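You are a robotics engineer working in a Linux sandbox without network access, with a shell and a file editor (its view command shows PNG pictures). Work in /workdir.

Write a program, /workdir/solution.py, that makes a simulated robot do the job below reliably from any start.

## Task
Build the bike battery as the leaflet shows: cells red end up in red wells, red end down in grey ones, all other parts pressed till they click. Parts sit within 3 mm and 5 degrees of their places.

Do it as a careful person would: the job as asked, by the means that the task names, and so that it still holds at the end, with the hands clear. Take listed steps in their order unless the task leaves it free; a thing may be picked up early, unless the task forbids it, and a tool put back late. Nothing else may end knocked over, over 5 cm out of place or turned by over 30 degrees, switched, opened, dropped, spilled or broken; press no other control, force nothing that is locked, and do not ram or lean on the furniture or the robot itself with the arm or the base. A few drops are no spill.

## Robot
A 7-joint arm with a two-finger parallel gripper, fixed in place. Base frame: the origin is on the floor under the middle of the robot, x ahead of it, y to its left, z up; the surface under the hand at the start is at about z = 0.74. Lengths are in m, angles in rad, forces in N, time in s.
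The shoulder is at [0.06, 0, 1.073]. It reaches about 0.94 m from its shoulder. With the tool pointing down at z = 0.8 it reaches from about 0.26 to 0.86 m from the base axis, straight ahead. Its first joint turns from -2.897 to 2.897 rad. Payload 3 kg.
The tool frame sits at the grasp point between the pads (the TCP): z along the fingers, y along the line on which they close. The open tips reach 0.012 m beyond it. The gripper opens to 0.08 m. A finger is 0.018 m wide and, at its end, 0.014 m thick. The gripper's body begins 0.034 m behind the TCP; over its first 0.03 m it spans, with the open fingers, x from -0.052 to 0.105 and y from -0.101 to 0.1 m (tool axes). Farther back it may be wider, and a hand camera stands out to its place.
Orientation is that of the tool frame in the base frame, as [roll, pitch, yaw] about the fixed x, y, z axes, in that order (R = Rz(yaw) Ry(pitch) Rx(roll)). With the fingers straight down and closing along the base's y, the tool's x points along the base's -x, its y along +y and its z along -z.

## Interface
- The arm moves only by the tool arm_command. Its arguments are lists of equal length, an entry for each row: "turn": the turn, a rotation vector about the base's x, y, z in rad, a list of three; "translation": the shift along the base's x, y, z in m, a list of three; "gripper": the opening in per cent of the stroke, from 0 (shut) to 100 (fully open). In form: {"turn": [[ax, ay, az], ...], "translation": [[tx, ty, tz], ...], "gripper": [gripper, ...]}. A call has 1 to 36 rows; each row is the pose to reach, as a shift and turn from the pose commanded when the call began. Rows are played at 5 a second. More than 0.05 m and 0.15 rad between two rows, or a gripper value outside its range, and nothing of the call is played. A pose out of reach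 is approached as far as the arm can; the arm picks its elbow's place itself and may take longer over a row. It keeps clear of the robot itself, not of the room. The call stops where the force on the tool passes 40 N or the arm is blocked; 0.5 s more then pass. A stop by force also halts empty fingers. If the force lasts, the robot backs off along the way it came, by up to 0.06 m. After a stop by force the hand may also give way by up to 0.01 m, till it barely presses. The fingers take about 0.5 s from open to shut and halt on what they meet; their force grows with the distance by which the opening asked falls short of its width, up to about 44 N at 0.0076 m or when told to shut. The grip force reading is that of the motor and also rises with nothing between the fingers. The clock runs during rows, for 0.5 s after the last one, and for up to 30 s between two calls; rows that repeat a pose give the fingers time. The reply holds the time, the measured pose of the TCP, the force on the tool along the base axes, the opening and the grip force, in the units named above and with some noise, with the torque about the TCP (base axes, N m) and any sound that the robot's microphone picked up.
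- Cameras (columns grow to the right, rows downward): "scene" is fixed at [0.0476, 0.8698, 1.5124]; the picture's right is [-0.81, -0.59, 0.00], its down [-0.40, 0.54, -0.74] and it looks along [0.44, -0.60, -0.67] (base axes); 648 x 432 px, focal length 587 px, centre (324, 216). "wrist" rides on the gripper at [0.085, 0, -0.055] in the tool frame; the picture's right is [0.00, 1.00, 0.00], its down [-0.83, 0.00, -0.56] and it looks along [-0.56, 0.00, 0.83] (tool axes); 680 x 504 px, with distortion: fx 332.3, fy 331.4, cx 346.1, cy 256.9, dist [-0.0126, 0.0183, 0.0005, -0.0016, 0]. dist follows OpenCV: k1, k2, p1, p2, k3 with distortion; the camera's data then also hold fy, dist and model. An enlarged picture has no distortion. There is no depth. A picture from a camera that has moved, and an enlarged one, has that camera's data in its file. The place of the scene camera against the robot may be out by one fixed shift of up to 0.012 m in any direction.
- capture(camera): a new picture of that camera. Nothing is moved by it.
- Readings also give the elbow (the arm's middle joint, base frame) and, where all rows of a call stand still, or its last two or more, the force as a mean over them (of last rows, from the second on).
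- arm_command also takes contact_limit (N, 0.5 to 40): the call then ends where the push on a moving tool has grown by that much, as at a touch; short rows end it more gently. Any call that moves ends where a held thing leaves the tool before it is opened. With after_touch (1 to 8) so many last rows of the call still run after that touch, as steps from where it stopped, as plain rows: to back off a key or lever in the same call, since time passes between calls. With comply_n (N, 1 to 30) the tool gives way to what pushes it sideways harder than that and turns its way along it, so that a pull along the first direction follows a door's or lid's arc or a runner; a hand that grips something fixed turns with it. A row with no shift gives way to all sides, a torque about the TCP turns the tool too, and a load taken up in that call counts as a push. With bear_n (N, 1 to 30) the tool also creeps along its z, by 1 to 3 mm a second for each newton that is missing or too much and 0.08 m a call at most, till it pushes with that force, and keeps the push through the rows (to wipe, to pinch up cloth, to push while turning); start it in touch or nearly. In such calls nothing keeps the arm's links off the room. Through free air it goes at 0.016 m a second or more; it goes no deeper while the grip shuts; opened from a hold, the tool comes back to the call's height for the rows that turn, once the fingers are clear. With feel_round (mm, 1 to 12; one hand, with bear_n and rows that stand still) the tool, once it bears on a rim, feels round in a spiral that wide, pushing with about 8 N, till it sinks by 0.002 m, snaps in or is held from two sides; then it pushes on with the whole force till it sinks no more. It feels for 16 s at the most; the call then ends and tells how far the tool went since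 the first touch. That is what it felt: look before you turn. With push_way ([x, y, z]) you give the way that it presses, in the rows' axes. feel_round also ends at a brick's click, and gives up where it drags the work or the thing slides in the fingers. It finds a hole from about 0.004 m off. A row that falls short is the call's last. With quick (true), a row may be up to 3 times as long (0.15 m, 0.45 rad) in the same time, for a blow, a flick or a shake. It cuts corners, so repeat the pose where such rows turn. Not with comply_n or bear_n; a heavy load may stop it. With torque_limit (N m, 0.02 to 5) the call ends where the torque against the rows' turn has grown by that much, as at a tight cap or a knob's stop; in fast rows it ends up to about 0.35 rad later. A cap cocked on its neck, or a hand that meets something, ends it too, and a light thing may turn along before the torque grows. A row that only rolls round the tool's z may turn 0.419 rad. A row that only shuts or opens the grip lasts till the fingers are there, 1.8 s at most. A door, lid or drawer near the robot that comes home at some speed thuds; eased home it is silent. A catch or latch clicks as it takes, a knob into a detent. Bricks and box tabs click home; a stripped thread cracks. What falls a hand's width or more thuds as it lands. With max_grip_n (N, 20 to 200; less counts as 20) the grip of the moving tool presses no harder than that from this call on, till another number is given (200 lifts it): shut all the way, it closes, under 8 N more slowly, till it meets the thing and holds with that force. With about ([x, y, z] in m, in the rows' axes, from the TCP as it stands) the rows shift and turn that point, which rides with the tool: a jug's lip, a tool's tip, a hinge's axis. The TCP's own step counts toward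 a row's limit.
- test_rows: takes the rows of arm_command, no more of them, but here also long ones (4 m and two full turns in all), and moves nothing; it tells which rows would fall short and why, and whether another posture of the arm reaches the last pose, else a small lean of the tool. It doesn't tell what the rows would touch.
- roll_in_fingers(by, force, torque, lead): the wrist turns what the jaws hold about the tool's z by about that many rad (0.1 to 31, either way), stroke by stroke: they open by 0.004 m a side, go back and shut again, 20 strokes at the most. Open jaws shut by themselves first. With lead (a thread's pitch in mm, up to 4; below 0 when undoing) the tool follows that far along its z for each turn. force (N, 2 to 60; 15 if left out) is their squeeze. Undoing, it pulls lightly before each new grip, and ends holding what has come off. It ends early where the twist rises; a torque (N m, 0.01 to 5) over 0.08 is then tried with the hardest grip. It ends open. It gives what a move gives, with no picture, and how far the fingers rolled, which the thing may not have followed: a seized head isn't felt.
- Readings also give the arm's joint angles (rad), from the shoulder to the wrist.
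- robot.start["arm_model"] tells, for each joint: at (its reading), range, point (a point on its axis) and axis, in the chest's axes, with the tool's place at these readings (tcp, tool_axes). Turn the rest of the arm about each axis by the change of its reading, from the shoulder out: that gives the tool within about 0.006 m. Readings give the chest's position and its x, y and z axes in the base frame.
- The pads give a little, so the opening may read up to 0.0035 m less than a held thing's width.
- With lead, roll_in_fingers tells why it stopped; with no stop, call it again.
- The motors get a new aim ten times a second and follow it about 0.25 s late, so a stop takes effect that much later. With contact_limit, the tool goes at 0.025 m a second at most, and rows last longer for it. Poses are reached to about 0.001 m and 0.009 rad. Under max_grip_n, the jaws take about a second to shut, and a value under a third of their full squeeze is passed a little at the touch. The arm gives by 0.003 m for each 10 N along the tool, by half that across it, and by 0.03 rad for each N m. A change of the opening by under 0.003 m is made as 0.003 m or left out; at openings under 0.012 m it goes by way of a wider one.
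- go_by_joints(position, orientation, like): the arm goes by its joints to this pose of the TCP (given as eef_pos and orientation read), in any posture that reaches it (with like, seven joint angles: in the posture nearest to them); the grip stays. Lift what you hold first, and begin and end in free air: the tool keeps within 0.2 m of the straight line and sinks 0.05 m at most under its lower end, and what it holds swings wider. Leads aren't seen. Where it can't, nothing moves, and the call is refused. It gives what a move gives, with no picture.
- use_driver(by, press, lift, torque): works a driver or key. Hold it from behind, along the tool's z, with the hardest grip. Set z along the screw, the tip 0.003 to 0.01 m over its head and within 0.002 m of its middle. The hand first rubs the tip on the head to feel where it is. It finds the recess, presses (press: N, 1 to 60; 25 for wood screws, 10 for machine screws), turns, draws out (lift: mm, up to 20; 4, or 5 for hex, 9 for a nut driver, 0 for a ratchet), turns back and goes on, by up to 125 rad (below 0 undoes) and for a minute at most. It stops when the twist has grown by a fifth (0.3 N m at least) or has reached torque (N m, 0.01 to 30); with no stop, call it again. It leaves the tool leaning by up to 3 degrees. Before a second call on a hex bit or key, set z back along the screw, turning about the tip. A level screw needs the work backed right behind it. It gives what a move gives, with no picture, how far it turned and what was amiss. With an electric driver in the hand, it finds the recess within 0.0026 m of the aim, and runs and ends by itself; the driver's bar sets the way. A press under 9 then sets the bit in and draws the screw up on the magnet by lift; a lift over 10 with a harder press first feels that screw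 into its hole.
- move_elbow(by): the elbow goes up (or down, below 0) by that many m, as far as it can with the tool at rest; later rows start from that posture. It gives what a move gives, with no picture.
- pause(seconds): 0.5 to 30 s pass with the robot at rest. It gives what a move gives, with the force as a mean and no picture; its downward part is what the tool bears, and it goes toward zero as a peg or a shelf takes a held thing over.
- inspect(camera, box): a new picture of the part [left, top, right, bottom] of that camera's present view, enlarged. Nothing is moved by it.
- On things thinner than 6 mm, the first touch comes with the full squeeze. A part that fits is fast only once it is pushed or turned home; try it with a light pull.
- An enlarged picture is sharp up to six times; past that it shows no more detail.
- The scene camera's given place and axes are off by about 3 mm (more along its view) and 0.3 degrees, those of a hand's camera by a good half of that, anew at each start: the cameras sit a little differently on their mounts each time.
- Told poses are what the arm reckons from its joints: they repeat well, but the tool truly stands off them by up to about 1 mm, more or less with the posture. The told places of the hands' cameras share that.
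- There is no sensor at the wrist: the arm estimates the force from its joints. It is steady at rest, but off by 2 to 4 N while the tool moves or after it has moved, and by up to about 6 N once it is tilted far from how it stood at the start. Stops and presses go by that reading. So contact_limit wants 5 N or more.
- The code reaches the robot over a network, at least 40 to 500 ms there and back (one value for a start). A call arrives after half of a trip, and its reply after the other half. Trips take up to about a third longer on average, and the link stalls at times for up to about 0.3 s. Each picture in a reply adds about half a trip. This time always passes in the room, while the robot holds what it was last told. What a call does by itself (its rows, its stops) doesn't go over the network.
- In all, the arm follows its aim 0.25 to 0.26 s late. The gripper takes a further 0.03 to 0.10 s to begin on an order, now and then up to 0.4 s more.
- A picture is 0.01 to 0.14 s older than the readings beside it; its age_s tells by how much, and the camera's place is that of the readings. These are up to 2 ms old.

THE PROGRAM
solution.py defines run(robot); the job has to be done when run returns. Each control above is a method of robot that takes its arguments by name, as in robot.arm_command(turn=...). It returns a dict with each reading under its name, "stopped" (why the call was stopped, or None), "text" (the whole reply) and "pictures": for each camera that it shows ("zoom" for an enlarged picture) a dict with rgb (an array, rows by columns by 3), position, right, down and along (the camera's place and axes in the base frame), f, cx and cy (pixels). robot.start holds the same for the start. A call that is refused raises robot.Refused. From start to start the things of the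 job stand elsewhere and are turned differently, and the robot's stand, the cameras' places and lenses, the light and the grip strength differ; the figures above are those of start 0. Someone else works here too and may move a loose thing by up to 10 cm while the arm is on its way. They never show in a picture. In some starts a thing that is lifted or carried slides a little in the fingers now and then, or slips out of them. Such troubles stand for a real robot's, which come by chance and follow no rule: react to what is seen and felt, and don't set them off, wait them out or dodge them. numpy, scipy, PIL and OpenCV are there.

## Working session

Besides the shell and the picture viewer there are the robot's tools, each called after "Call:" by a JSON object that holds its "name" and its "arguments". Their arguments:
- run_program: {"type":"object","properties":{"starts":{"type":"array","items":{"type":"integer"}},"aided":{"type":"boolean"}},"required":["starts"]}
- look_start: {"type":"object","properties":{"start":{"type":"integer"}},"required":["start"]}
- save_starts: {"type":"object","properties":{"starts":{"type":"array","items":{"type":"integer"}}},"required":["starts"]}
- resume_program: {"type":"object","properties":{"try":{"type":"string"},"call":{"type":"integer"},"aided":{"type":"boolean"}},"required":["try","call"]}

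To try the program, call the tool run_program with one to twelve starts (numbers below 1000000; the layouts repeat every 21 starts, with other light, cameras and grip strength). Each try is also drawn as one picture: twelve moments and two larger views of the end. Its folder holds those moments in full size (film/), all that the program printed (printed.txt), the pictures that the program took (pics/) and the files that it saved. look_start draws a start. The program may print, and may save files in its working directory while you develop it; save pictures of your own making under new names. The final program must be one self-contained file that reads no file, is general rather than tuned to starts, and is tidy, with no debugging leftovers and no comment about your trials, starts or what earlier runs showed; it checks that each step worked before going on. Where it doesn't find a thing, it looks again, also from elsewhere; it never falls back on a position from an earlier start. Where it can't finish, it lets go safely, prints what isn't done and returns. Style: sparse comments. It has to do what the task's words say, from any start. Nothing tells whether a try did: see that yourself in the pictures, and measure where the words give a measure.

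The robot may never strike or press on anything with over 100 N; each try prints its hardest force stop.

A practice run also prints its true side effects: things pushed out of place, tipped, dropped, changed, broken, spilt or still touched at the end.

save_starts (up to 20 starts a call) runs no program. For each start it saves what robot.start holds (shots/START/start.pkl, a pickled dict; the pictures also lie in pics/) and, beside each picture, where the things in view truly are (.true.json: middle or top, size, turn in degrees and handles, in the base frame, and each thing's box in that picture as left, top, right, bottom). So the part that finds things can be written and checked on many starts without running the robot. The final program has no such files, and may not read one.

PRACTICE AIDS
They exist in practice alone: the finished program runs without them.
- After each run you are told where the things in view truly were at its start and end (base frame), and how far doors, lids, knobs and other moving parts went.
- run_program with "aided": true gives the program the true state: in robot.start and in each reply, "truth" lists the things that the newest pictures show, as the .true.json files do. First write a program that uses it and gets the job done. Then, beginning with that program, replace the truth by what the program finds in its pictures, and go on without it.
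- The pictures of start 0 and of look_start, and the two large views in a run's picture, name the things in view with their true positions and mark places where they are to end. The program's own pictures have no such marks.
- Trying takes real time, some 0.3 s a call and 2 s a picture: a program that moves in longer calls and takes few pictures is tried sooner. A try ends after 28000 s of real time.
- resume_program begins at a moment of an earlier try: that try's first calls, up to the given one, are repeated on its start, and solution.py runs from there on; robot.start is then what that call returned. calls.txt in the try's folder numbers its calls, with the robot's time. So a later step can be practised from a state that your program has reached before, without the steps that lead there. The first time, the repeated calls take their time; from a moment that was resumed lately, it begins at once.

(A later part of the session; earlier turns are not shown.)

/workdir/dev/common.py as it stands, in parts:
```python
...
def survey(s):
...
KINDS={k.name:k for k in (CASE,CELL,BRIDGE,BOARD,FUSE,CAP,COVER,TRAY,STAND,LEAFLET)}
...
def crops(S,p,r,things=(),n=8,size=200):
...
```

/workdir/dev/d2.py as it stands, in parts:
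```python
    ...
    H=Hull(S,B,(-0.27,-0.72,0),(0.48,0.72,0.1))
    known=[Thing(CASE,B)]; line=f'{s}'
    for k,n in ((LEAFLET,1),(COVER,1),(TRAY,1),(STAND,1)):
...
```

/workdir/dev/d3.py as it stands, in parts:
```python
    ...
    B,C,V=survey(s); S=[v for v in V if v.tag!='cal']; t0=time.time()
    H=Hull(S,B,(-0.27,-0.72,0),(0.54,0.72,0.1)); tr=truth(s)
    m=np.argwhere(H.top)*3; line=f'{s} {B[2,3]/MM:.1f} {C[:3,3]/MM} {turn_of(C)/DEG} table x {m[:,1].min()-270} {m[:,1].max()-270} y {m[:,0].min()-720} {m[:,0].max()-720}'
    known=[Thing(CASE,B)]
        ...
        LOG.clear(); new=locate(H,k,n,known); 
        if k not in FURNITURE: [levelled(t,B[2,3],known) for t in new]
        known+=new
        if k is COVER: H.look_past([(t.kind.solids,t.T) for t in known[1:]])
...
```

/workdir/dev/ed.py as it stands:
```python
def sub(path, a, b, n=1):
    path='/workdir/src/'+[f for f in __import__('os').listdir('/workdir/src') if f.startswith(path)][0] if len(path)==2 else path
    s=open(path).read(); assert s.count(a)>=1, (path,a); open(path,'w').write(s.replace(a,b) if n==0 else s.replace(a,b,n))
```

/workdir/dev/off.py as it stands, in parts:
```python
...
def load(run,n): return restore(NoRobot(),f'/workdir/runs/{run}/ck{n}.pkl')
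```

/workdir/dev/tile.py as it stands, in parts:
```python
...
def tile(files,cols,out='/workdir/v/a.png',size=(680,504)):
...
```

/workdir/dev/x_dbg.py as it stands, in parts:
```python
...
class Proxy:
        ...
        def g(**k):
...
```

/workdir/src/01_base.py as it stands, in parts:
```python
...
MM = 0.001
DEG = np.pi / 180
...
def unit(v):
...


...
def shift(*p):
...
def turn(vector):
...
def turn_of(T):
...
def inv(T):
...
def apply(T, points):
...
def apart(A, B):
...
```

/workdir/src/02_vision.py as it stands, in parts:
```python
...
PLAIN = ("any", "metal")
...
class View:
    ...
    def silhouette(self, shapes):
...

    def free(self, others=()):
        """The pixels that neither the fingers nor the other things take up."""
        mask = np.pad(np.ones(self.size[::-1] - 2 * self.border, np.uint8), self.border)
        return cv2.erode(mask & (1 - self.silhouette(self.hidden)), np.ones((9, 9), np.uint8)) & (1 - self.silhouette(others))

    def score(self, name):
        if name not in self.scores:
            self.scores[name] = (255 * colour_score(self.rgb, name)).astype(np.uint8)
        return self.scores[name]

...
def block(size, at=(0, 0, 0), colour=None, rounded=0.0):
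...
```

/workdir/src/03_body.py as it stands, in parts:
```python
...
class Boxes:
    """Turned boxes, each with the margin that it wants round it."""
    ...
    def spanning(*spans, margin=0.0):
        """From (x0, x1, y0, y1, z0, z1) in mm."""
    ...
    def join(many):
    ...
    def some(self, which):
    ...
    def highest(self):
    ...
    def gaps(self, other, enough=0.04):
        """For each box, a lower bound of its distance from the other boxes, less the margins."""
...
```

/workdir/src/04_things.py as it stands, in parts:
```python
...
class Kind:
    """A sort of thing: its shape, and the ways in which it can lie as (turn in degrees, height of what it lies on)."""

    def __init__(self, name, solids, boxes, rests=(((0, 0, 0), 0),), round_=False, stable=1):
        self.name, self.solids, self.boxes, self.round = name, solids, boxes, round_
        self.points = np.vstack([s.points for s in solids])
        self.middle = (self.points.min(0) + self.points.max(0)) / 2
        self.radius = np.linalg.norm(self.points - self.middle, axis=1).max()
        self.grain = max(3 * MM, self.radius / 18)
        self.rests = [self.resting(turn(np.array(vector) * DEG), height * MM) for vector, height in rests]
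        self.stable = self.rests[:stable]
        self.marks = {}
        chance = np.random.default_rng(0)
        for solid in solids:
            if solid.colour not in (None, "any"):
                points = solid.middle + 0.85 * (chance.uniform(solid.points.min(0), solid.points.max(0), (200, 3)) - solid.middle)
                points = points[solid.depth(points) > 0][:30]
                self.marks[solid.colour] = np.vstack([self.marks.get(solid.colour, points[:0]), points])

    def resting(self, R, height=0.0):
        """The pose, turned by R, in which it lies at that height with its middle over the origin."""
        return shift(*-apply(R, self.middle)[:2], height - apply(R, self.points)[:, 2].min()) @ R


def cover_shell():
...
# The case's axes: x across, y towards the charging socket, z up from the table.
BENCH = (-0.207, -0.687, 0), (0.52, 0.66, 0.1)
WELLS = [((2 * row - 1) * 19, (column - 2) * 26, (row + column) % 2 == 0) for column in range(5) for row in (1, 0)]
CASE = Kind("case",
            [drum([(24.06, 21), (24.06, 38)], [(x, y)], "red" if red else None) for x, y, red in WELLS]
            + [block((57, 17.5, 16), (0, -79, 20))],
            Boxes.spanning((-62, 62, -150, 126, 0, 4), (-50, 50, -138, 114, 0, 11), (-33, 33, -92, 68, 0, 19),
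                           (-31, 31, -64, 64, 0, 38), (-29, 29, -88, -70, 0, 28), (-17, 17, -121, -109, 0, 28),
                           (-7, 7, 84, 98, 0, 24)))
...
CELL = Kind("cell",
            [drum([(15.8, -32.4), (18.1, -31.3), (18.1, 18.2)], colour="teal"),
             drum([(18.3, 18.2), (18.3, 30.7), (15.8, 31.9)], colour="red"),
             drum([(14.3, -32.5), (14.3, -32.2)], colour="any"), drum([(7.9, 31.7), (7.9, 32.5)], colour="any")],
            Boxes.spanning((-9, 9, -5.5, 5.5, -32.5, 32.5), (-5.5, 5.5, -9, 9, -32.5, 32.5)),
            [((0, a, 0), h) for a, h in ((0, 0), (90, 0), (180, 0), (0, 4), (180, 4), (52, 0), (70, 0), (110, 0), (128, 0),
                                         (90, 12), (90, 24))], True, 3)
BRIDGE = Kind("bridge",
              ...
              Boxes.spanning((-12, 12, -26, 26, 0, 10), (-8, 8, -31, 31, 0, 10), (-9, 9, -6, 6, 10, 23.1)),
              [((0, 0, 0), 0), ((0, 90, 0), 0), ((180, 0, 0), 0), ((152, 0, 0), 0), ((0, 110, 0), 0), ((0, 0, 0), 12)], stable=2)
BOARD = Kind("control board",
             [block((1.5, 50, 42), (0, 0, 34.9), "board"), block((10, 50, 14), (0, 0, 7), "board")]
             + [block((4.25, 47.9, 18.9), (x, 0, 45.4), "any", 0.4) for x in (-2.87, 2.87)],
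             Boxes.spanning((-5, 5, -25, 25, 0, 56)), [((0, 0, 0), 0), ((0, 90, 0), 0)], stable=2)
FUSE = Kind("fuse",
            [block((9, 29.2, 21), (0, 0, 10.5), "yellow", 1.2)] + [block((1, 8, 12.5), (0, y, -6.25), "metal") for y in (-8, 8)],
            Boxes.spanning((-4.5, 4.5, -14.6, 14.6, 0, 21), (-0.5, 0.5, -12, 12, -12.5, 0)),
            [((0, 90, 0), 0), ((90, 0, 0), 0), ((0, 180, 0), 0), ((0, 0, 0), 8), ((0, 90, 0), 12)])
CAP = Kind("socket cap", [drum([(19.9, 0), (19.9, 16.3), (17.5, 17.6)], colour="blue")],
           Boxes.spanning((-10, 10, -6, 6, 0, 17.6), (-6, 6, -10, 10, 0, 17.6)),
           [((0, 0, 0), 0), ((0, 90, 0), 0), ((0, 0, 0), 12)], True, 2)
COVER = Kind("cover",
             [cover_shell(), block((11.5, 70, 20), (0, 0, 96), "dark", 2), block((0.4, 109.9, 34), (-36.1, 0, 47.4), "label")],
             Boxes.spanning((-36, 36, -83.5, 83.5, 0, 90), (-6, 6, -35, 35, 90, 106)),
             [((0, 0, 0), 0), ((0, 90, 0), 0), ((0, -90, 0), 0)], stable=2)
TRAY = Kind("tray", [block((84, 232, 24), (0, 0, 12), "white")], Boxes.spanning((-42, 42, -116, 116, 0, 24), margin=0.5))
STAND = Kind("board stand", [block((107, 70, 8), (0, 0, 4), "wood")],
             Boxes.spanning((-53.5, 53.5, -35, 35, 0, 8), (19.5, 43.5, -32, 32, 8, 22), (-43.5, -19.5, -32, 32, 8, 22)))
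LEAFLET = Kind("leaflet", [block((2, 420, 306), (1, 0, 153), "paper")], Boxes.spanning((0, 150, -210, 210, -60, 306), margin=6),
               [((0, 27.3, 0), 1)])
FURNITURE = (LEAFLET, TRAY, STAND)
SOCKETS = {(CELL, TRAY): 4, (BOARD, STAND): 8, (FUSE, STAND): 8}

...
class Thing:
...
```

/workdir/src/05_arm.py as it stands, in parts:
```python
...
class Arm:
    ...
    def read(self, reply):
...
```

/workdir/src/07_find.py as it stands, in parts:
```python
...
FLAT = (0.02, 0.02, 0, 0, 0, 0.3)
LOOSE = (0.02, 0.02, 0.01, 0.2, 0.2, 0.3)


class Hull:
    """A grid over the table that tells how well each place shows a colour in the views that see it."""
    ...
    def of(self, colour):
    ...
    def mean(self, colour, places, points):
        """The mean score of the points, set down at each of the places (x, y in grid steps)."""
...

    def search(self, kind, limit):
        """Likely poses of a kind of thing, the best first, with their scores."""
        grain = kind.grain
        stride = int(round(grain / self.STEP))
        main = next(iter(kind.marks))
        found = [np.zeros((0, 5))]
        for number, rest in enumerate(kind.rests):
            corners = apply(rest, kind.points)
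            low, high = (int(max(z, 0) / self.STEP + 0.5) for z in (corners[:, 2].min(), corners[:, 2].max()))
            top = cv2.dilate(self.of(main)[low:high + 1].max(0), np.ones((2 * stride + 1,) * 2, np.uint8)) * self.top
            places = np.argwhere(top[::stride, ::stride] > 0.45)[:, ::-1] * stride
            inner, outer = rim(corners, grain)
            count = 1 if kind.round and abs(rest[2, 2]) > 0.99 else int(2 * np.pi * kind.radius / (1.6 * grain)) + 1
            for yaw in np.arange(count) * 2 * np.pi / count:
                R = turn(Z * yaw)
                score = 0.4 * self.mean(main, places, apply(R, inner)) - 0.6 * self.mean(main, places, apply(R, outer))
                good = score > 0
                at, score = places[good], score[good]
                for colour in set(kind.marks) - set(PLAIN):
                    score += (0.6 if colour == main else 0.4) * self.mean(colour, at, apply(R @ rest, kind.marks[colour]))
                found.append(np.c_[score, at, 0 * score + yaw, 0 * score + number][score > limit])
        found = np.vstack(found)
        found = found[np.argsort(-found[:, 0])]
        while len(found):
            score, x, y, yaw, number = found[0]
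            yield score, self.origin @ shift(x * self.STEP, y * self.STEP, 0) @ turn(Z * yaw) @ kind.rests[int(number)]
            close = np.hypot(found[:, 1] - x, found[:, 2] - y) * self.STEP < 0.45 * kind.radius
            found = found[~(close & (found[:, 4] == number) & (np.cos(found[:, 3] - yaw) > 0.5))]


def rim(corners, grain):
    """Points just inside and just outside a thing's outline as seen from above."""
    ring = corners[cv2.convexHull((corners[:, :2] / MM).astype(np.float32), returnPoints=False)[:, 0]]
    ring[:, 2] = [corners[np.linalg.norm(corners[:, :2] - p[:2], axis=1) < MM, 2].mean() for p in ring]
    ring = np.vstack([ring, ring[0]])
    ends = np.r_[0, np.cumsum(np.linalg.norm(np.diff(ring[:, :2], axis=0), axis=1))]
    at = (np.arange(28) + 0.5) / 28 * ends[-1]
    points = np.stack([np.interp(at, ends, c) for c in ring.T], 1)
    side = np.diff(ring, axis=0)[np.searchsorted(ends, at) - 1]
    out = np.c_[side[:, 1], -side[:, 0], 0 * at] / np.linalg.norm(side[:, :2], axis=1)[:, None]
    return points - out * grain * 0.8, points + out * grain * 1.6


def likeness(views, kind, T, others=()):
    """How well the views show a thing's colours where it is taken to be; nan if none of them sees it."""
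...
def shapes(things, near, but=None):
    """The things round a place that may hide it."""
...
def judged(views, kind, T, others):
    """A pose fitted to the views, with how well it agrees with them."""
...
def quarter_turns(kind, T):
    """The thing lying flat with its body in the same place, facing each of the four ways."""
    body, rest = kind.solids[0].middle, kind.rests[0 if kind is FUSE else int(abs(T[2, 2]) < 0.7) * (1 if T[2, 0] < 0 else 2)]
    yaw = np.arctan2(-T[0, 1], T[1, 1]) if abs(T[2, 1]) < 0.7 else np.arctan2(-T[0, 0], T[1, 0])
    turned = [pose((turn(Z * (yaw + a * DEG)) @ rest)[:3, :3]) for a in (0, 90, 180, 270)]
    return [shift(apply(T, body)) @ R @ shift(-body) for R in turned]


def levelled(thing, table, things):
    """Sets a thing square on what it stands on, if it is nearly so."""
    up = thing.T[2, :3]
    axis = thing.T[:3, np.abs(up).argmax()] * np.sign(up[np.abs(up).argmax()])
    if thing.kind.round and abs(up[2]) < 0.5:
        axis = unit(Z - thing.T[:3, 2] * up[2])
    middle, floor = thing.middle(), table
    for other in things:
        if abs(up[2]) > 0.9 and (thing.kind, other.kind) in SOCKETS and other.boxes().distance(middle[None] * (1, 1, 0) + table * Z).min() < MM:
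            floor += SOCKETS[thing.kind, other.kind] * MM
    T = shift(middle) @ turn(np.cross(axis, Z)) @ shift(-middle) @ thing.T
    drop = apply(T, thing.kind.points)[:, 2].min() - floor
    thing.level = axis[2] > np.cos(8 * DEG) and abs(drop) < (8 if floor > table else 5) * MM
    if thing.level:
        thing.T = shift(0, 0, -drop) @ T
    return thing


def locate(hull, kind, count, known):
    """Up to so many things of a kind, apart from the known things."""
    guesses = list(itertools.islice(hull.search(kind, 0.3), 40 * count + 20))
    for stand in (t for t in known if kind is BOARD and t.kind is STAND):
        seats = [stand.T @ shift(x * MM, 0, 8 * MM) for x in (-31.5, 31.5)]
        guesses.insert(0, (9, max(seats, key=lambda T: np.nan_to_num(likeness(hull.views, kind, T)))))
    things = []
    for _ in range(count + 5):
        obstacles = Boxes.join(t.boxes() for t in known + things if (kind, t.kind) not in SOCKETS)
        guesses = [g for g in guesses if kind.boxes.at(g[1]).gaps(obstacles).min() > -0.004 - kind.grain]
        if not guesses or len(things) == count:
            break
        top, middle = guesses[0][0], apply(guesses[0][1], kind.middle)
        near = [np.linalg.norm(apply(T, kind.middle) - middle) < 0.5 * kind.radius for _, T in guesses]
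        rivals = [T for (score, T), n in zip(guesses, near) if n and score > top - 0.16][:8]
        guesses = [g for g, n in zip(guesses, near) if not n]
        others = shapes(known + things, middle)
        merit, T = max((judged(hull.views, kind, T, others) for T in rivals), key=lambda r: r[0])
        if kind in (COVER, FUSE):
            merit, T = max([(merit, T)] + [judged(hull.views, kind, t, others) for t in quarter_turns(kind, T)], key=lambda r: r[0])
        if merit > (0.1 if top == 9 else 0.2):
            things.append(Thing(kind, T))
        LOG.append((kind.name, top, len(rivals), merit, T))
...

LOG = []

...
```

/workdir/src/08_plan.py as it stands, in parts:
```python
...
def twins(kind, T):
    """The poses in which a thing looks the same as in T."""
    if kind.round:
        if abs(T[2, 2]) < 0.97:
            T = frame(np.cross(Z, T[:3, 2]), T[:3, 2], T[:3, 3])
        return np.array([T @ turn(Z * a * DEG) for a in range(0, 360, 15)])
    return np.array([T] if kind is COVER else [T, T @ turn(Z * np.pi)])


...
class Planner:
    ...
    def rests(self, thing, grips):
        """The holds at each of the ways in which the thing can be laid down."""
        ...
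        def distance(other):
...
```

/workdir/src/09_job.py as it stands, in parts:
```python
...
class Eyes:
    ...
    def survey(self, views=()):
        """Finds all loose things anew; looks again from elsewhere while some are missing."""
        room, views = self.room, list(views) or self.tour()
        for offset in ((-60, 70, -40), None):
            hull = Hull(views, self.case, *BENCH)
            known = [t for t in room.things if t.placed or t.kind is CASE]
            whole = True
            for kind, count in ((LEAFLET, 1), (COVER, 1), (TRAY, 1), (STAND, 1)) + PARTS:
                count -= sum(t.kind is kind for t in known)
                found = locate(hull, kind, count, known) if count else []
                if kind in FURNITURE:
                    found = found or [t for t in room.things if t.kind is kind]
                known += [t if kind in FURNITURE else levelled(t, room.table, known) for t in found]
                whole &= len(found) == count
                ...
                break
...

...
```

View /workdir/runs/017_start7/film.png

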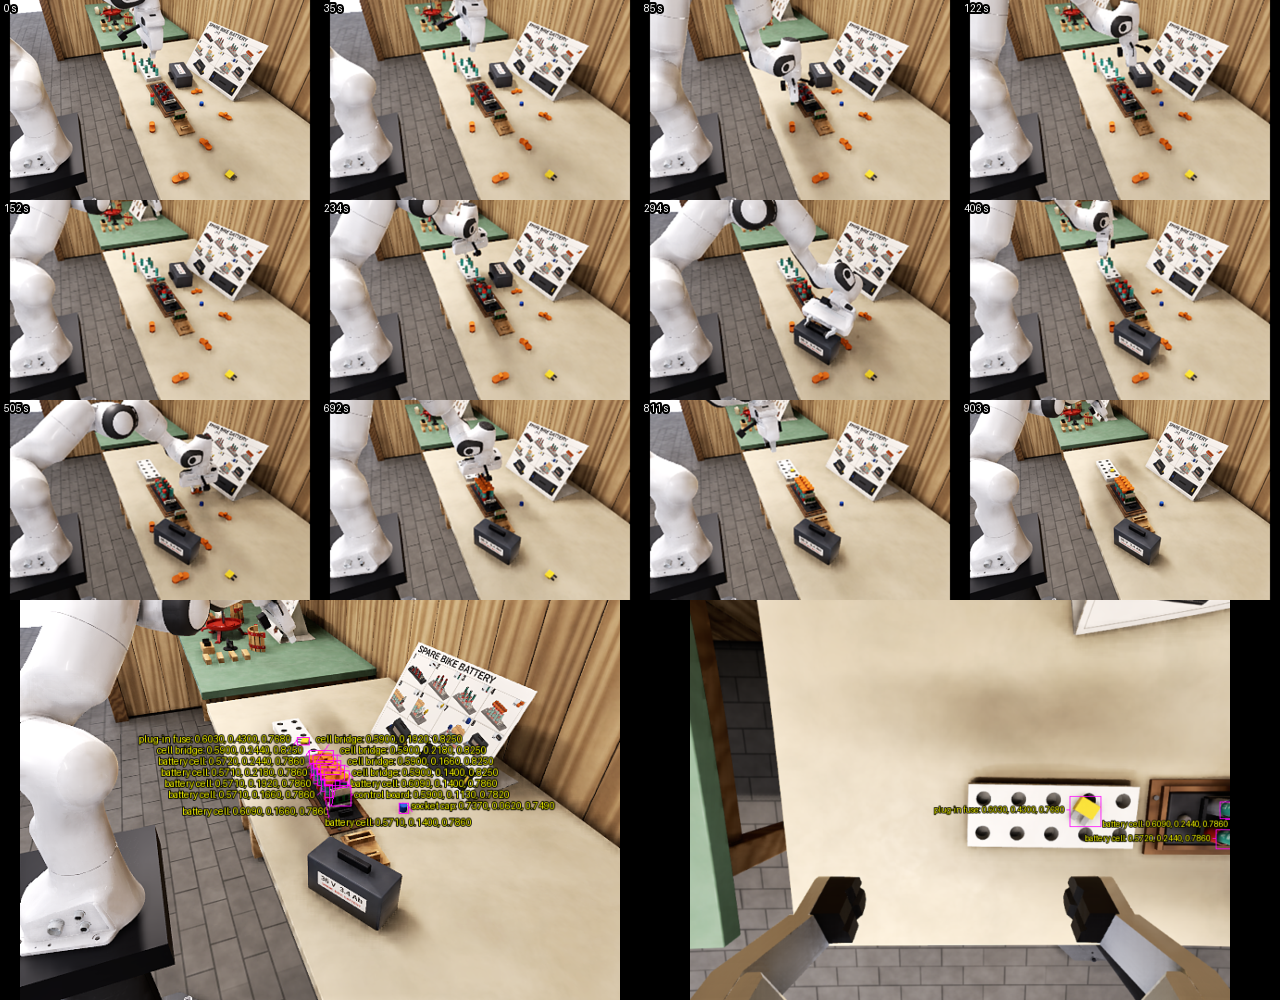

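```bash
cd /workdir && cp -r src /tmp/src_bak1 && python - <<'E'
exec(open('dev/ed.py').read())
# cover symmetric
sub('04','''             [cover_shell(), block((11.5, 70, 20), (0, 0, 96), "dark", 2), block((0.4, 109.9, 34), (-36.1, 0, 47.4), "label")],''',
'''             [cover_shell(), block((11.5, 70, 20), (0, 0, 96), "dark", 2)]
             + [block((0.4, 109.9, 34), (x, 0, 47.4), "label") for x in (-36.1, 36.1)],''')
sub('04','''[((0, 0, 0), 0), ((0, 90, 0), 0), ((0, -90, 0), 0)], stable=2)''','''[((0, 0, 0), 0), ((0, 90, 0), 0)], stable=2)''')
sub('08','np.array([T] if kind is COVER else [T, T @ turn(Z * np.pi)])','np.array([T, T @ turn(Z * np.pi)])')
sub('07','kind.rests[0 if kind is FUSE else int(abs(T[2, 2]) < 0.7) * (1 if T[2, 0] < 0 else 2)]','kind.rests[int(kind is COVER and abs(T[2, 2]) < 0.7)]')
E
grep -n "rests" src/*.py; ls runs/017_start7/pics | tail -40; cat runs/017_start7/calls.txt | sed -n 505,560p | cut -c1-120
```

```text
src/04_things.py:6:    def __init__(self, name, solids, boxes, rests=(((0, 0, 0), 0),), round_=False, stable=1):
src/04_things.py:12:        self.rests = [self.resting(turn(np.array(vector) * DEG), height * MM) for vector, height in rests]
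src/04_things.py:13:        self.stable = self.rests[:stable]
src/07_find.py:58:        for number, rest in enumerate(kind.rests):
src/07_find.py:77:            yield score, self.origin @ shift(x * self.STEP, y * self.STEP, 0) @ turn(Z * yaw) @ kind.rests[int(number)]
src/07_find.py:137:    body, rest = kind.solids[0].middle, kind.rests[int(kind is COVER and abs(T[2, 2]) < 0.7)]
src/08_plan.py:184:    def rests(self, thing, grips):
src/08_plan.py:204:        rests = self.rests(thing, grips) if best[0] > 2 * HOP and (park or np.isfinite(home.min())) else []
src/08_plan.py:205:        if rests:
src/08_plan.py:206:            stop = np.array([costs(r) for r in rests])
src/08_plan.py:213:                best = total[r, k], here[k], rests[r][k]
src/08_plan.py:218:        holds = [r[0] for r in self.rests(thing, [grip])]
src/09_job.py:284:        """Goes down till the thing rests on something, and tells whether it is inside its seat."""
593_wrist.json
593_wrist.png
595_wrist.json
595_wrist.png
597_wrist.json
597_wrist.png
599_wrist.json
599_wrist.png
603_wrist.json
603_wrist.png
605_wrist.json
605_wrist.png
607_wrist.json
607_wrist.png
609_wrist.json
609_wrist.png
613_wrist.json
613_wrist.png
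615_wrist.json
615_wrist.png
617_wrist.json
617_wrist.png
620_wrist.json
620_wrist.png
624_wrist.json
624_wrist.png
626_wrist.json
626_wrist.png
628_wrist.json
628_wrist.png
631_wrist.json
631_wrist.png
634_wrist.json
634_wrist.png
636_wrist.json
636_wrist.png
638_wrist.json
638_wrist.png
641_wrist.json
641_wrist.png
505 756.5 s arm_command
506 758.2 s arm_command
507 760.0 s go_by_joints
508 760.0 s capture
509 761.3 s arm_command
510 761.4 s inspect
511 763.6 s arm_command
512 768.6 s arm_command
513 769.5 s arm_command
514 769.6 s capture
515 772.0 s arm_command
516 772.1 s capture
517 774.7 s arm_command
518 776.6 s go_by_joints
519 776.7 s capture
520 779.1 s arm_command
521 779.2 s capture
522 784.0 s arm_command
523 785.8 s arm_command
524 785.8 s capture
525 788.2 s arm_command
526 788.3 s capture
527 790.3 s arm_command
528 790.4 s capture
529 792.8 s arm_command
530 792.8 s capture
531 802.5 s arm_command
532 804.4 s arm_command
533 805.9 s go_by_joints
534 806.0 s capture
535 808.4 s arm_command
536 808.4 s capture
537 811.2 s arm_command
538 811.2 s capture
539 813.7 s arm_command
540 815.6 s go_by_joints
541 815.7 s capture
542 820.5 s arm_command
543 822.3 s arm_command
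544 822.3 s capture
545 824.7 s arm_command
546 824.8 s capture
547 826.8 s arm_command
548 826.9 s capture
549 829.3 s arm_command
550 829.3 s capture
551 837.3 s arm_command
552 842.1 s arm_command
553 843.9 s arm_command
554 843.9 s capture
555 846.4 s arm_command
556 846.4 s capture
557 849.0 s arm_command
558 849.1 s capture
559 851.5 s arm_command
560 851.6 s capture
```

```bash
cd /workdir && python - <<'E'
exec(open('dev/ed.py').read())
sub('04','''    """A sort of thing: its shape, and the ways in which it can lie as (turn in degrees, height of what it lies on)."""

    def __init__(self, name, solids, boxes, rests=(((0, 0, 0), 0),), round_=False, stable=1):''',
'''    """A sort of thing: its shape, and the turns (in degrees) in which it can lie or lean, the stable ones first."""

    def __init__(self, name, solids, boxes, rests=((0, 0, 0),), round_=False, stable=1):''')
sub('04','[self.resting(turn(np.array(vector) * DEG), height * MM) for vector, height in rests]','[self.resting(turn(np.array(vector) * DEG)) for vector in rests]')
sub('04','''            [((0, a, 0), h) for a, h in ((0, 0), (90, 0), (180, 0), (0, 4), (180, 4), (52, 0), (70, 0), (110, 0), (128, 0),
                                         (90, 12), (90, 24))], True, 3)''','''            [(0, a, 0) for a in (0, 90, 180, 27, 52, 70, 110, 128, 153)], True, 3)''')
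sub('04','[((0, 0, 0), 0), ((0, 90, 0), 0), ((180, 0, 0), 0), ((152, 0, 0), 0), ((0, 110, 0), 0), ((0, 0, 0), 12)], stable=2)',
 '[(0, 0, 0), (0, 90, 0), (180, 0, 0), (152, 0, 0), (0, 115, 0), (0, 35, 0), (25, 0, 0), (55, 0, 0)], stable=2)')
sub('04','[((0, 0, 0), 0), ((0, 90, 0), 0)], stable=2)','[(0, 0, 0), (0, 90, 0)], stable=2)',0)
sub('04','[((0, 90, 0), 0), ((90, 0, 0), 0), ((0, 180, 0), 0), ((0, 0, 0), 8), ((0, 90, 0), 12)])','[(0, 90, 0), (90, 0, 0), (0, 180, 0), (0, 0, 0), (0, 55, 0), (0, 125, 0)])')
sub('04','[((0, 0, 0), 0), ((0, 90, 0), 0), ((0, 0, 0), 12)], True, 2)','[(0, 0, 0), (0, 90, 0), (0, 180, 0)], True, 2)')
sub('04','[((0, 27.3, 0), 1)])','[(0, 27.3, 0)])')
sub('04','SOCKETS = {(CELL, TRAY): 4, (BOARD, STAND): 8, (FUSE, STAND): 8}','SOCKETS = {(CELL, TRAY): 4, (CELL, CASE): 13.5, (BOARD, STAND): 8, (FUSE, STAND): 8}')
E
grep -n "resting" src/*.py; grep -n "LEAFLET = " -A2 src/04_things.py
```

```text
src/04_things.py:12:        self.rests = [self.resting(turn(np.array(vector) * DEG)) for vector in rests]
src/04_things.py:22:    def resting(self, R, height=0.0):
src/08_plan.py:223:                     for T in self.spots(thing, thing.kind.resting(turn(Z * yaw * DEG) @ R, max(0, 0.002 - fingers)), 3)]
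src/09_job.py:95:        """Fits a resting thing to one view."""
76:LEAFLET = Kind("leaflet", [block((2, 420, 306), (1, 0, 153), "paper")], Boxes.spanning((0, 150, -210, 210, -60, 306), margin=6),
77-               [(0, 27.3, 0)])
78-FURNITURE = (LEAFLET, TRAY, STAND)
```

```bash
cd /workdir && python - <<'E'
exec(open('dev/ed.py').read())
sub('04','[(0, 0, 0), (0, 90, 0), (0, 180, 0)], True, 2)','[(0, 0, 0), (0, 90, 0)], True, 2)')
sub('04','(0.52, 0.66, 0.1)','(0.52, 0.66, 0.11)')
s=open('src/07_find.py').read()
a=s.index('    def search(self'); b=s.index('def rim(')
s=s[:a]+'''    def places(self, kind, corners, supports):
        """Grid places that show a thing's colour at the height of its corners, and have something near to bear it."""
        stride = int(round(kind.grain / self.STEP))
        bottom = corners[:, 2].min()
        low, high = (int(max(z, 0) / self.STEP + 0.5) for z in (bottom, corners[:, 2].max()))
        shown = cv2.dilate(self.of(kind.colour)[low:high + 1].max(0), np.ones((2 * stride + 1,) * 2, np.uint8)) * self.top
        places = np.argwhere(shown[::stride, ::stride] > 0.45)[:, ::-1] * stride
        if bottom < 0.013:
            return places
        below = apply(self.origin, np.c_[places * self.STEP, np.full(len(places), bottom - 0.004)])
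        return places[supports.some(supports.highest() > self.origin[2, 3] + bottom - 0.004).distance(below).min(1, initial=1) < kind.radius]

    def search(self, kind, limit, supports):
        """Likely poses of a kind of thing, the best first, with their scores."""
        found = [np.zeros((0, 6))]
        for (number, rest), height in itertools.product(enumerate(kind.rests), HEIGHTS if kind.radius < 0.05 else [0]):
            marks = {c: m[m[:, 2] > MM] + height * Z for c in kind.marks if c not in PLAIN for m in [apply(rest, kind.marks[c])]}
            corners = apply(rest, kind.points) + height * Z
            places = self.places(kind, corners, supports)
            if not len(places) or max(m[:, 2].mean() for m in marks.values()) > 0.1 > kind.radius:
                continue
            inner, outer = rim(corners, kind.grain)
            count = 1 if kind.round and abs(rest[2, 2]) > 0.99 else int(2 * np.pi * kind.radius / (1.6 * kind.grain)) + 1
            for yaw in np.arange(count) * 2 * np.pi / count:
                R = turn(Z * yaw)
                score = 0.4 * self.mean(kind.colour, places, apply(R, inner)) - 0.6 * self.mean(kind.colour, places, apply(R, outer))
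                at, score = places[score > 0], score[score > 0] - 0.03 * (height > 0)
                for colour, points in marks.items():
                    score += (0.6 if colour == kind.colour else 0.4) * self.mean(colour, at, apply(R, points))
                found.append(np.c_[score, at, np.tile([height, yaw, number], (len(at), 1))][score > limit])
        found = np.vstack(found)
        found = found[np.argsort(-found[:, 0])]
        while len(found):
            score, x, y, height, yaw, number = found[0]
            yield score, self.origin @ shift(x * self.STEP, y * self.STEP, height) @ turn(Z * yaw) @ kind.rests[int(number)]
            close = np.linalg.norm((found[:, 1:4] - (x, y, height)) * (self.STEP, self.STEP, 0.6), axis=1) < 0.45 * kind.radius
            found = found[~(close & (found[:, 5] == number) & (np.cos(found[:, 4] - yaw) > 0.5))]


'''+s[b:]
a=s.index('def levelled('); b=s.index('LOG = []')
s=s[:a]+'''def levelled(thing, table, things):
    """Sets a thing square on what it stands on, if it is nearly so."""
    up = thing.T[2, :3]
    axis = thing.T[:3, np.abs(up).argmax()] * np.sign(up[np.abs(up).argmax()])
    if thing.kind.round and abs(up[2]) < 0.5:
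        axis = unit(Z - thing.T[:3, 2] * up[2])
    middle = thing.middle()
    T = shift(middle) @ turn(np.cross(axis, Z)) @ shift(-middle) @ thing.T
    floors = [(table, 5 * MM)]
    for other in things:
        boxes = other.boxes()
        under = boxes.some(boxes.distance(middle[None] * (1, 1, 0) + table * Z)[0] < MM)
        if len(under.middle) and other.kind in (CASE, TRAY, STAND):
            floors = [(under.highest().max(), 3 * MM)]
            if abs(up[2]) > 0.9 and (thing.kind, other.kind) in SOCKETS:
                floors.insert(0, (table + SOCKETS[thing.kind, other.kind] * MM, 8 * MM))
    bottom = apply(T, thing.kind.points)[:, 2].min()
    floor = next((z for z, play in floors if abs(bottom - z) < play), None)
    thing.level = floor is not None and axis[2] > np.cos(8 * DEG)
    if thing.level:
        thing.T = shift(0, 0, floor - bottom) @ T
    return thing


def locate(hull, kind, count, known):
    """Up to so many things of a kind, apart from the known things."""
    table = hull.origin[2, 3]
    supports = Boxes.join(t.boxes() for t in known if t.kind is not LEAFLET)
    guesses = list(itertools.islice(hull.search(kind, 0.3, supports), 60 * count + 40))
    for stand in (t for t in known if kind is BOARD and t.kind is STAND):
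        seats = [stand.T @ shift(x * MM, 0, 8 * MM) for x in (-31.5, 31.5)]
        guesses.insert(0, (9, max(seats, key=lambda T: np.nan_to_num(likeness(hull.views, kind, T)))))
    things = []
    for _ in range(count + 5):
        obstacles = Boxes.join(t.boxes() for t in known + things if (kind, t.kind) not in SOCKETS)
        guesses = [g for g in guesses if kind.boxes.at(g[1]).gaps(obstacles).min() > -0.004 - kind.grain]
        if not guesses or len(things) == count:
            break
        top, middle = guesses[0][0], apply(guesses[0][1], kind.middle)
        near = [np.linalg.norm(apply(T, kind.middle) - middle) < 0.5 * kind.radius for _, T in guesses]
        rivals = [T for (score, T), n in zip(guesses, near) if n and score > top - 0.16][:8]
        guesses = [g for g, n in zip(guesses, near) if not n]
        others = shapes(known + things, middle)
        if kind not in FURNITURE:
            rivals = [levelled(Thing(kind, T), table, known).T for T in rivals]
        merit, T = max((judged(hull.views, kind, T, others) for T in rivals), key=lambda r: r[0])
        if kind in (COVER, FUSE):
            merit, T = max([(merit, T)] + [judged(hull.views, kind, t, others) for t in quarter_turns(kind, T)], key=lambda r: r[0])
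        if merit > (0.1 if top == 9 else 0.2):
            things.append(Thing(kind, T) if kind in FURNITURE else levelled(Thing(kind, T), table, known))
        LOG.append((kind.name, top, len(rivals), merit, T))
    return things


'''+s[b:]
s=s.replace('''LOOSE = (0.02, 0.02, 0.01, 0.2, 0.2, 0.3)
''','''LOOSE = (0.02, 0.02, 0.01, 0.2, 0.2, 0.3)
HEIGHTS = np.array([0, 4, 8, 12, 18, 24, 31, 38, 45, 52, 59, 66, 72, 78, 84, 90]) * MM
''')
open('src/07_find.py','w').write(s)
sub('04','''                self.marks[solid.colour] = np.vstack([self.marks.get(solid.colour, points[:0]), points])
''','''                self.marks[solid.colour] = np.vstack([self.marks.get(solid.colour, points[:0]), points])
        self.colour = next(iter(self.marks))
''')
sub('02','''    def free(self, others=()):
        """The pixels that neither the fingers nor the other things take up."""
        mask = np.pad(np.ones(self.size[::-1] - 2 * self.border, np.uint8), self.border)
        return cv2.erode(mask & (1 - self.silhouette(self.hidden)), np.ones((9, 9), np.uint8)) & (1 - self.silhouette(others))
''','''    def free(self, others=()):
        """The pixels that neither the fingers nor the other things take up; what lies in front of those stays free."""
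        mask = np.pad(np.ones(self.size[::-1] - 2 * self.border, np.uint8), self.border)
        mask = cv2.erode(mask & (1 - self.silhouette(self.hidden)), np.ones((9, 9), np.uint8))
        for solids, T in others:
            own = np.any([self.score(colour) > 100 for colour in {s.colour for s in solids} - set(PLAIN)], 0).astype(np.uint8)
            mask &= 1 - (self.silhouette([(solids, T)]) & cv2.morphologyEx(own, cv2.MORPH_CLOSE, np.ones((7, 7), np.uint8)))
        return mask
''')
sub('09','known += [t if kind in FURNITURE else levelled(t, room.table, known) for t in found]','known += found')
sub('dev/d3.py','        if k not in FURNITURE: [levelled(t,B[2,3],known) for t in new]\n','')
sub('dev/d3.py','Hull(S,B,(-0.27,-0.72,0),(0.54,0.72,0.1))','Hull(S,B,*BENCH)')
sub('dev/d3.py',"""line=f'{s} {B[2,3]/MM:.1f} {C[:3,3]/MM} {turn_of(C)/DEG} table x {m[:,1].min()-270} {m[:,1].max()-270} y {m[:,0].min()-720} {m[:,0].max()-720}'""","line=f'{s}'")
E
mkdir -p /tmp/oldworld && cp dev/world*.pkl /tmp/oldworld/
export OMP_NUM_THREADS=1 OPENBLAS_NUM_THREADS=1
(python dev/d3.py 0 1 2 3 4 5 6 7 8 9 > /tmp/a.txt 2>&1 &  python dev/d3.py 10 11 12 13 14 15 16 17 18 19 > /tmp/b.txt 2>&1; wait); cat /tmp/a.txt /tmp/b.txt
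```

```text
0 | aflet 1/1 0.77 | cover 1/1 0.90 x | tray 1/1 0.31 | stand 1/1 0.60 | cell 10/10 0.59 e1.2 | ridge 5/5 0.91 e1.0 | fuse 1/1 0.95 x | t cap 1/1 0.98 z | board 1/1 0.42 e0.8 27s
1 | aflet 1/1 0.79 | cover 1/1 0.87 x | tray 1/1 0.48 | stand 1/1 0.49 | cell 10/10 0.60 e1.1 | ridge 5/5 0.87 e1.3 | fuse 1/1 0.92 x | t cap 1/1 1.00 z | board 1/1 0.38 e0.6 25s
2 | aflet 1/1 0.75 | cover 1/1 0.86 x | tray 1/1 0.33 | stand 1/1 0.50 | cell 10/10 0.50 e1.6 | ridge 5/5 0.91 e2.1 | fuse 1/1 0.77 x | t cap 1/1 0.95 z | board 1/1 0.36 e1.1 29s
3 | aflet 1/1 0.78 | cover 1/1 0.84 z | tray 1/1 0.43 | stand 1/1 0.63 | cell 10/10 0.53 e0.8 | ridge 5/5 0.95 e1.0 | fuse 1/1 0.87 x | t cap 1/1 0.96 z | board 1/1 0.40 e0.6 28s
4 | aflet 1/1 0.81 | cover 1/1 0.87 x | tray 1/1 0.31 | stand 1/1 0.53 | cell 10/10 0.56 e1.9 | ridge 5/5 0.88 e1.0 | fuse 1/1 0.86 x | t cap 1/1 0.98 z | board 1/1 0.38 e0.7 25s
5 | aflet 1/1 0.73 | cover 1/1 0.87 x | tray 1/1 0.45 | stand 1/1 0.61 | cell 10/10 0.58 e1.1 | ridge 5/5 0.83 e1.1 | fuse 1/1 0.86 x | t cap 1/1 0.98 z | board 1/1 0.37 e0.6 23s
6 | aflet 1/1 0.68 | cover 1/1 0.80 x | tray 1/1 0.31 | stand 1/1 0.58 | cell 10/10 0.58 e1.5 | ridge 5/5 0.82 e1.7 | fuse 1/1 0.87 x | t cap 1/1 0.97 z | board 1/1 0.36 e1.6 25s
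7 | aflet 1/1 0.72 | cover 1/1 0.87 x | tray 1/1 0.45 | stand 1/1 0.61 | cell 10/10 0.52 e1.4 | ridge 5/5 0.94 e0.8 | fuse 1/1 0.82 x | t cap 1/1 0.97 z | board 1/1 0.29 e0.6 25s
8 | aflet 1/1 0.80 | cover 1/1 0.85 x | tray 1/1 0.43 | stand 1/1 0.42 | cell 10/10 0.53 e1.1 | ridge 5/5 0.86 e1.1 | fuse 1/1 0.87 x | t cap 1/1 0.92 z | board 1/1 0.26 e0.7 28s
9 | aflet 1/1 0.70 | cover 1/1 0.82 x | tray 1/1 0.37 | stand 1/1 0.55 | cell 10/10 0.56 e0.9 | ridge 5/5 0.88 e0.7 | fuse 1/1 0.90 x | t cap 1/1 0.98 z | board 1/1 0.36 e0.9 30s
10 | aflet 1/1 0.82 | cover 1/1 0.86 x | tray 1/1 0.40 | stand 1/1 0.46 | cell 10/10 0.52 e0.8 | ridge 5/5 0.93 e0.9 | fuse 1/1 0.94 x | t cap 1/1 0.93 z | board 1/1 0.20 e3.7 28s
11 | aflet 1/1 0.63 | cover 1/1 0.84 x | tray 1/1 0.45 | stand 1/1 0.59 | cell 10/10 0.54 e1.1 | ridge 5/5 0.74 e0.8 | fuse 1/1 0.88 x | t cap 1/1 0.96 z | board 1/1 0.35 e0.7 24s
12 | aflet 1/1 0.80 | cover 1/1 0.87 x | tray 1/1 0.40 | stand 1/1 0.51 | cell 10/10 0.57 e1.4 | ridge 5/5 0.80 e1.2 | fuse 1/1 0.68 x | t cap 1/1 0.98 z | board 1/1 0.36 e0.6 25s
13 | aflet 1/1 0.70 | cover 1/1 0.84 x | tray 1/1 0.38 | stand 1/1 0.62 | cell 10/10 0.52 e1.1 | ridge 5/5 0.80 e0.8 | fuse 1/1 0.64 x | t cap 1/1 0.95 z | board 1/1 0.35 e1.1 26s
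14 | aflet 1/1 0.76 | cover 1/1 0.87 x | tray 1/1 0.46 | stand 1/1 0.51 | cell 10/10 0.56 e0.7 | ridge 5/5 0.80 e1.2 | fuse 1/1 0.63 L1 x | t cap 1/1 0.94 z | board 1/1 0.32 e1.4 29s
15 | aflet 1/1 0.76 | cover 1/1 0.56 x | tray 1/1 0.47 | stand 1/1 0.65 | cell 10/10 0.59 e1.4 | ridge 5/5 0.69 e1.1 | fuse 1/1 0.62 x | t cap 1/1 0.96 z | board 1/1 0.32 e0.3 24s
16 | aflet 1/1 0.70 | cover 1/1 0.87 x | tray 1/1 0.37 | stand 1/1 0.60 | cell 10/10 0.59 e0.8 | ridge 5/5 0.80 e0.6 | fuse 1/1 0.62 L1 x | t cap 1/1 0.99 z | board 1/1 0.43 e0.4 26s
17 | aflet 1/1 0.72 | cover 1/1 0.86 x | tray 1/1 0.46 | stand 1/1 0.60 | cell 10/10 0.59 L1 e2.1 | ridge 5/5 0.91 e1.2 | fuse 1/1 0.71 x | t cap 1/1 0.97 z | board 1/1 0.33 e1.0 27s
18 | aflet 1/1 0.85 | cover 1/1 0.91 x | tray 1/1 0.34 | stand 1/1 0.53 | cell 10/10 0.49 e2.3 | ridge 5/5 0.74 e1.7 | fuse 1/1 0.90 x | t cap 1/1 0.95 z | board 1/1 0.30 e0.6 27s
19 | aflet 1/1 0.74 | cover 1/1 0.91 x | tray 1/1 0.30 | stand 1/1 0.64 | cell 10/10 0.56 e2.7 | ridge 5/5 0.75 e1.6 | fuse 1/1 0.87 x | t cap 1/1 0.99 z | board 1/1 0.43 e2.2 24s
```

```bash
cd /workdir && cat > dev/cmp.py <<'E'
exec(open('/workdir/dev/common.py').read())
for s in range(20):
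    o=pickle.load(open(f'/tmp/oldworld/world{s}.pkl','rb')); n=pickle.load(open(f'/workdir/dev/world{s}.pkl','rb')); line=f'{s}:'
    for name,T,l in n[2]:
        k=KINDS[name]; m=apply(T,k.middle)
        d,To,lo=min(((np.linalg.norm(apply(t,k.middle)-m),t,lv) for a,t,lv in o[2] if a==name),key=lambda x:x[0])
        ang=np.degrees(np.arccos((T[:3,2]@To[:3,2]).clip(-1,1))) if k.round else min(apart(T,t)[1] for t in twins(k,To))/DEG
        if d>1.5*MM or ang>3 or l!=lo: line+=f' {name} d{d/MM:.1f} a{ang:.0f} level {lo}>{l} z{(apply(T,k.points)[:,2].min()-n[0][2,3])/MM:.1f} tilt {np.degrees(np.arccos(T[2,2].clip(-1,1))):.0f};'
    print(line)
E
python dev/cmp.py; python - <<'E'
import sys; sys.path.insert(0,'/workdir/dev')
from tile import tile
import cv2
tile([cv2.imread(f'/workdir/v/s{s:02d}.png') for s in range(20)],5,size=(320,160))
E
```

```text
0:
1:
2: leaflet d1.5 a0 level False>False z0.0 tilt 27;
3:
4: board stand d2.6 a0 level False>False z0.0 tilt 0;
5:
6:
7: leaflet d1.6 a0 level False>False z0.0 tilt 27;
8:
9:
10: leaflet d1.5 a0 level False>False z0.0 tilt 27;
11: leaflet d1.5 a0 level False>False z0.0 tilt 27;
12: leaflet d1.5 a0 level False>False z0.0 tilt 27;
13: leaflet d1.5 a0 level False>False z0.0 tilt 27;
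14: leaflet d1.6 a0 level False>False z0.0 tilt 27; fuse d6.0 a35 level True>False z0.0 tilt 55;
15: cover d23.6 a0 level True>True z0.0 tilt 90;
16: leaflet d1.5 a0 level False>False z0.0 tilt 27; fuse d6.0 a35 level True>False z0.0 tilt 55;
17:
18: cell d2.0 a0 level True>True z4.0 tilt 180;
19:
```

View /workdir/v/a.png

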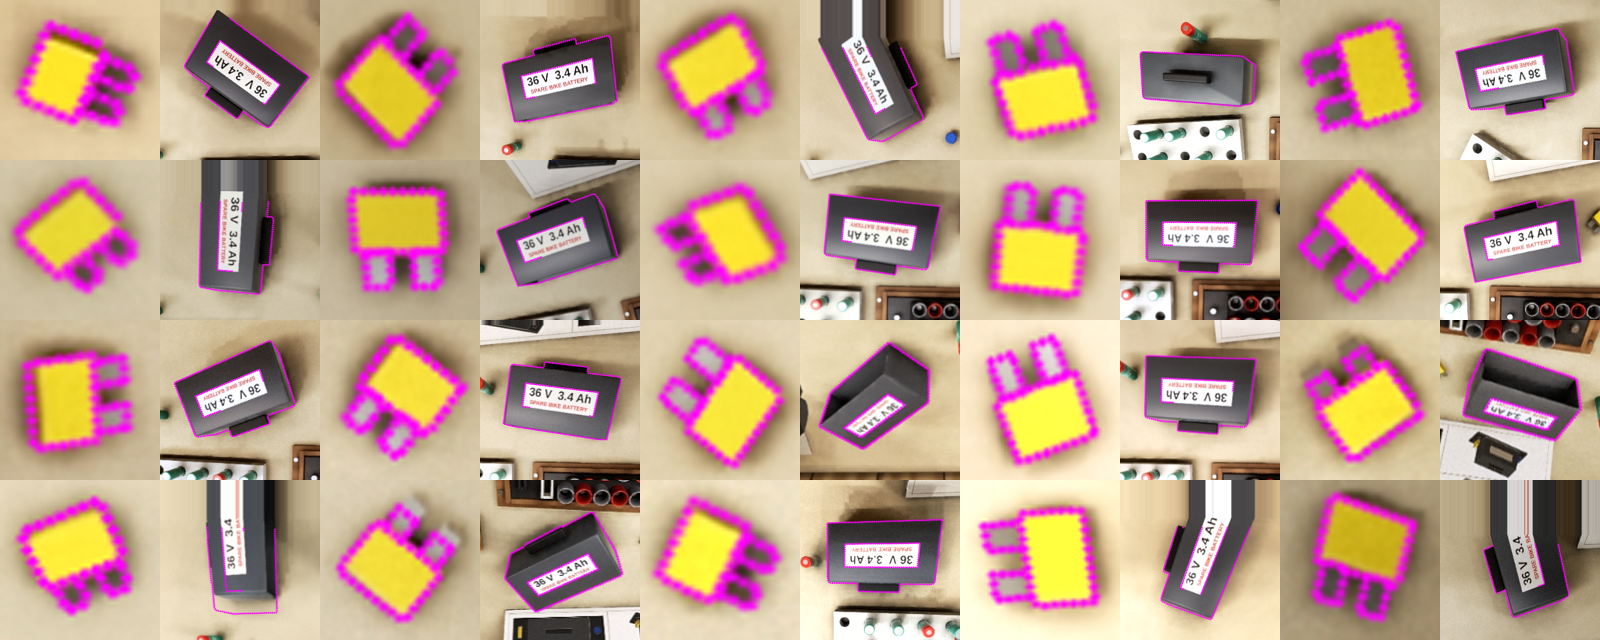

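```bash
cd /workdir && cat > dev/q2.py <<'E'
exec(open('/workdir/dev/common.py').read())
s=15; B,C,V=survey(s); S=[v for v in V if v.tag!='cal']
H=Hull(S,B,*BENCH); o=pickle.load(open(f'/tmp/oldworld/world{s}.pkl','rb')); To=[t for a,t,l in o[2] if a=='cover'][0]
m0=apply(To,COVER.middle); print(apply(inv(B),m0)/MM, COVER.grain, COVER.radius)
for sc,T in itertools.islice(H.search(COVER,0.3,Boxes.spanning()),6):
    me,F=judged(S,COVER,T,[])
    print(round(sc,2),(apply(inv(To),apply(T,COVER.middle))-COVER.middle)/MM,round(min(apart(T,t)[1] for t in twins(COVER,To))/DEG), round(me,2),(apply(inv(To),apply(F,COVER.middle))-COVER.middle)/MM)
print(judged(S,COVER,To,[])[0])
tile(crops(S,m0,0.14,[Thing(COVER,To)],size=300),4,size=(300,300))
E
python dev/q2.py
```

```text
[246.42 232.78  35.95] 0.005758196498032626 0.10364753696458727
0.97 [  -0.35  -42.7  -482.54] 102 0.27 [  -2.19  -39.78 -477.89]
0.94 [-0.35 21.45 -1.43] 0 0.56 [-0.35 23.6   0.08]
0.9 [-0.35  3.55 -7.73] 178 0.5 [ -0.35   0.09 -10.95]
0.88 [  -0.35  -10.04 -277.98] 81 0.17 [  -0.35   -6.8  -282.86]
0.88 [  -0.35  -37.48 -434.45] 92 0.17 [  -0.35  -37.85 -429.32]
0.83 [  -0.35  -53.91 -530.73] 81 0.17 [  -0.35  -51.45 -528.9 ]
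0.8926453088698949
```

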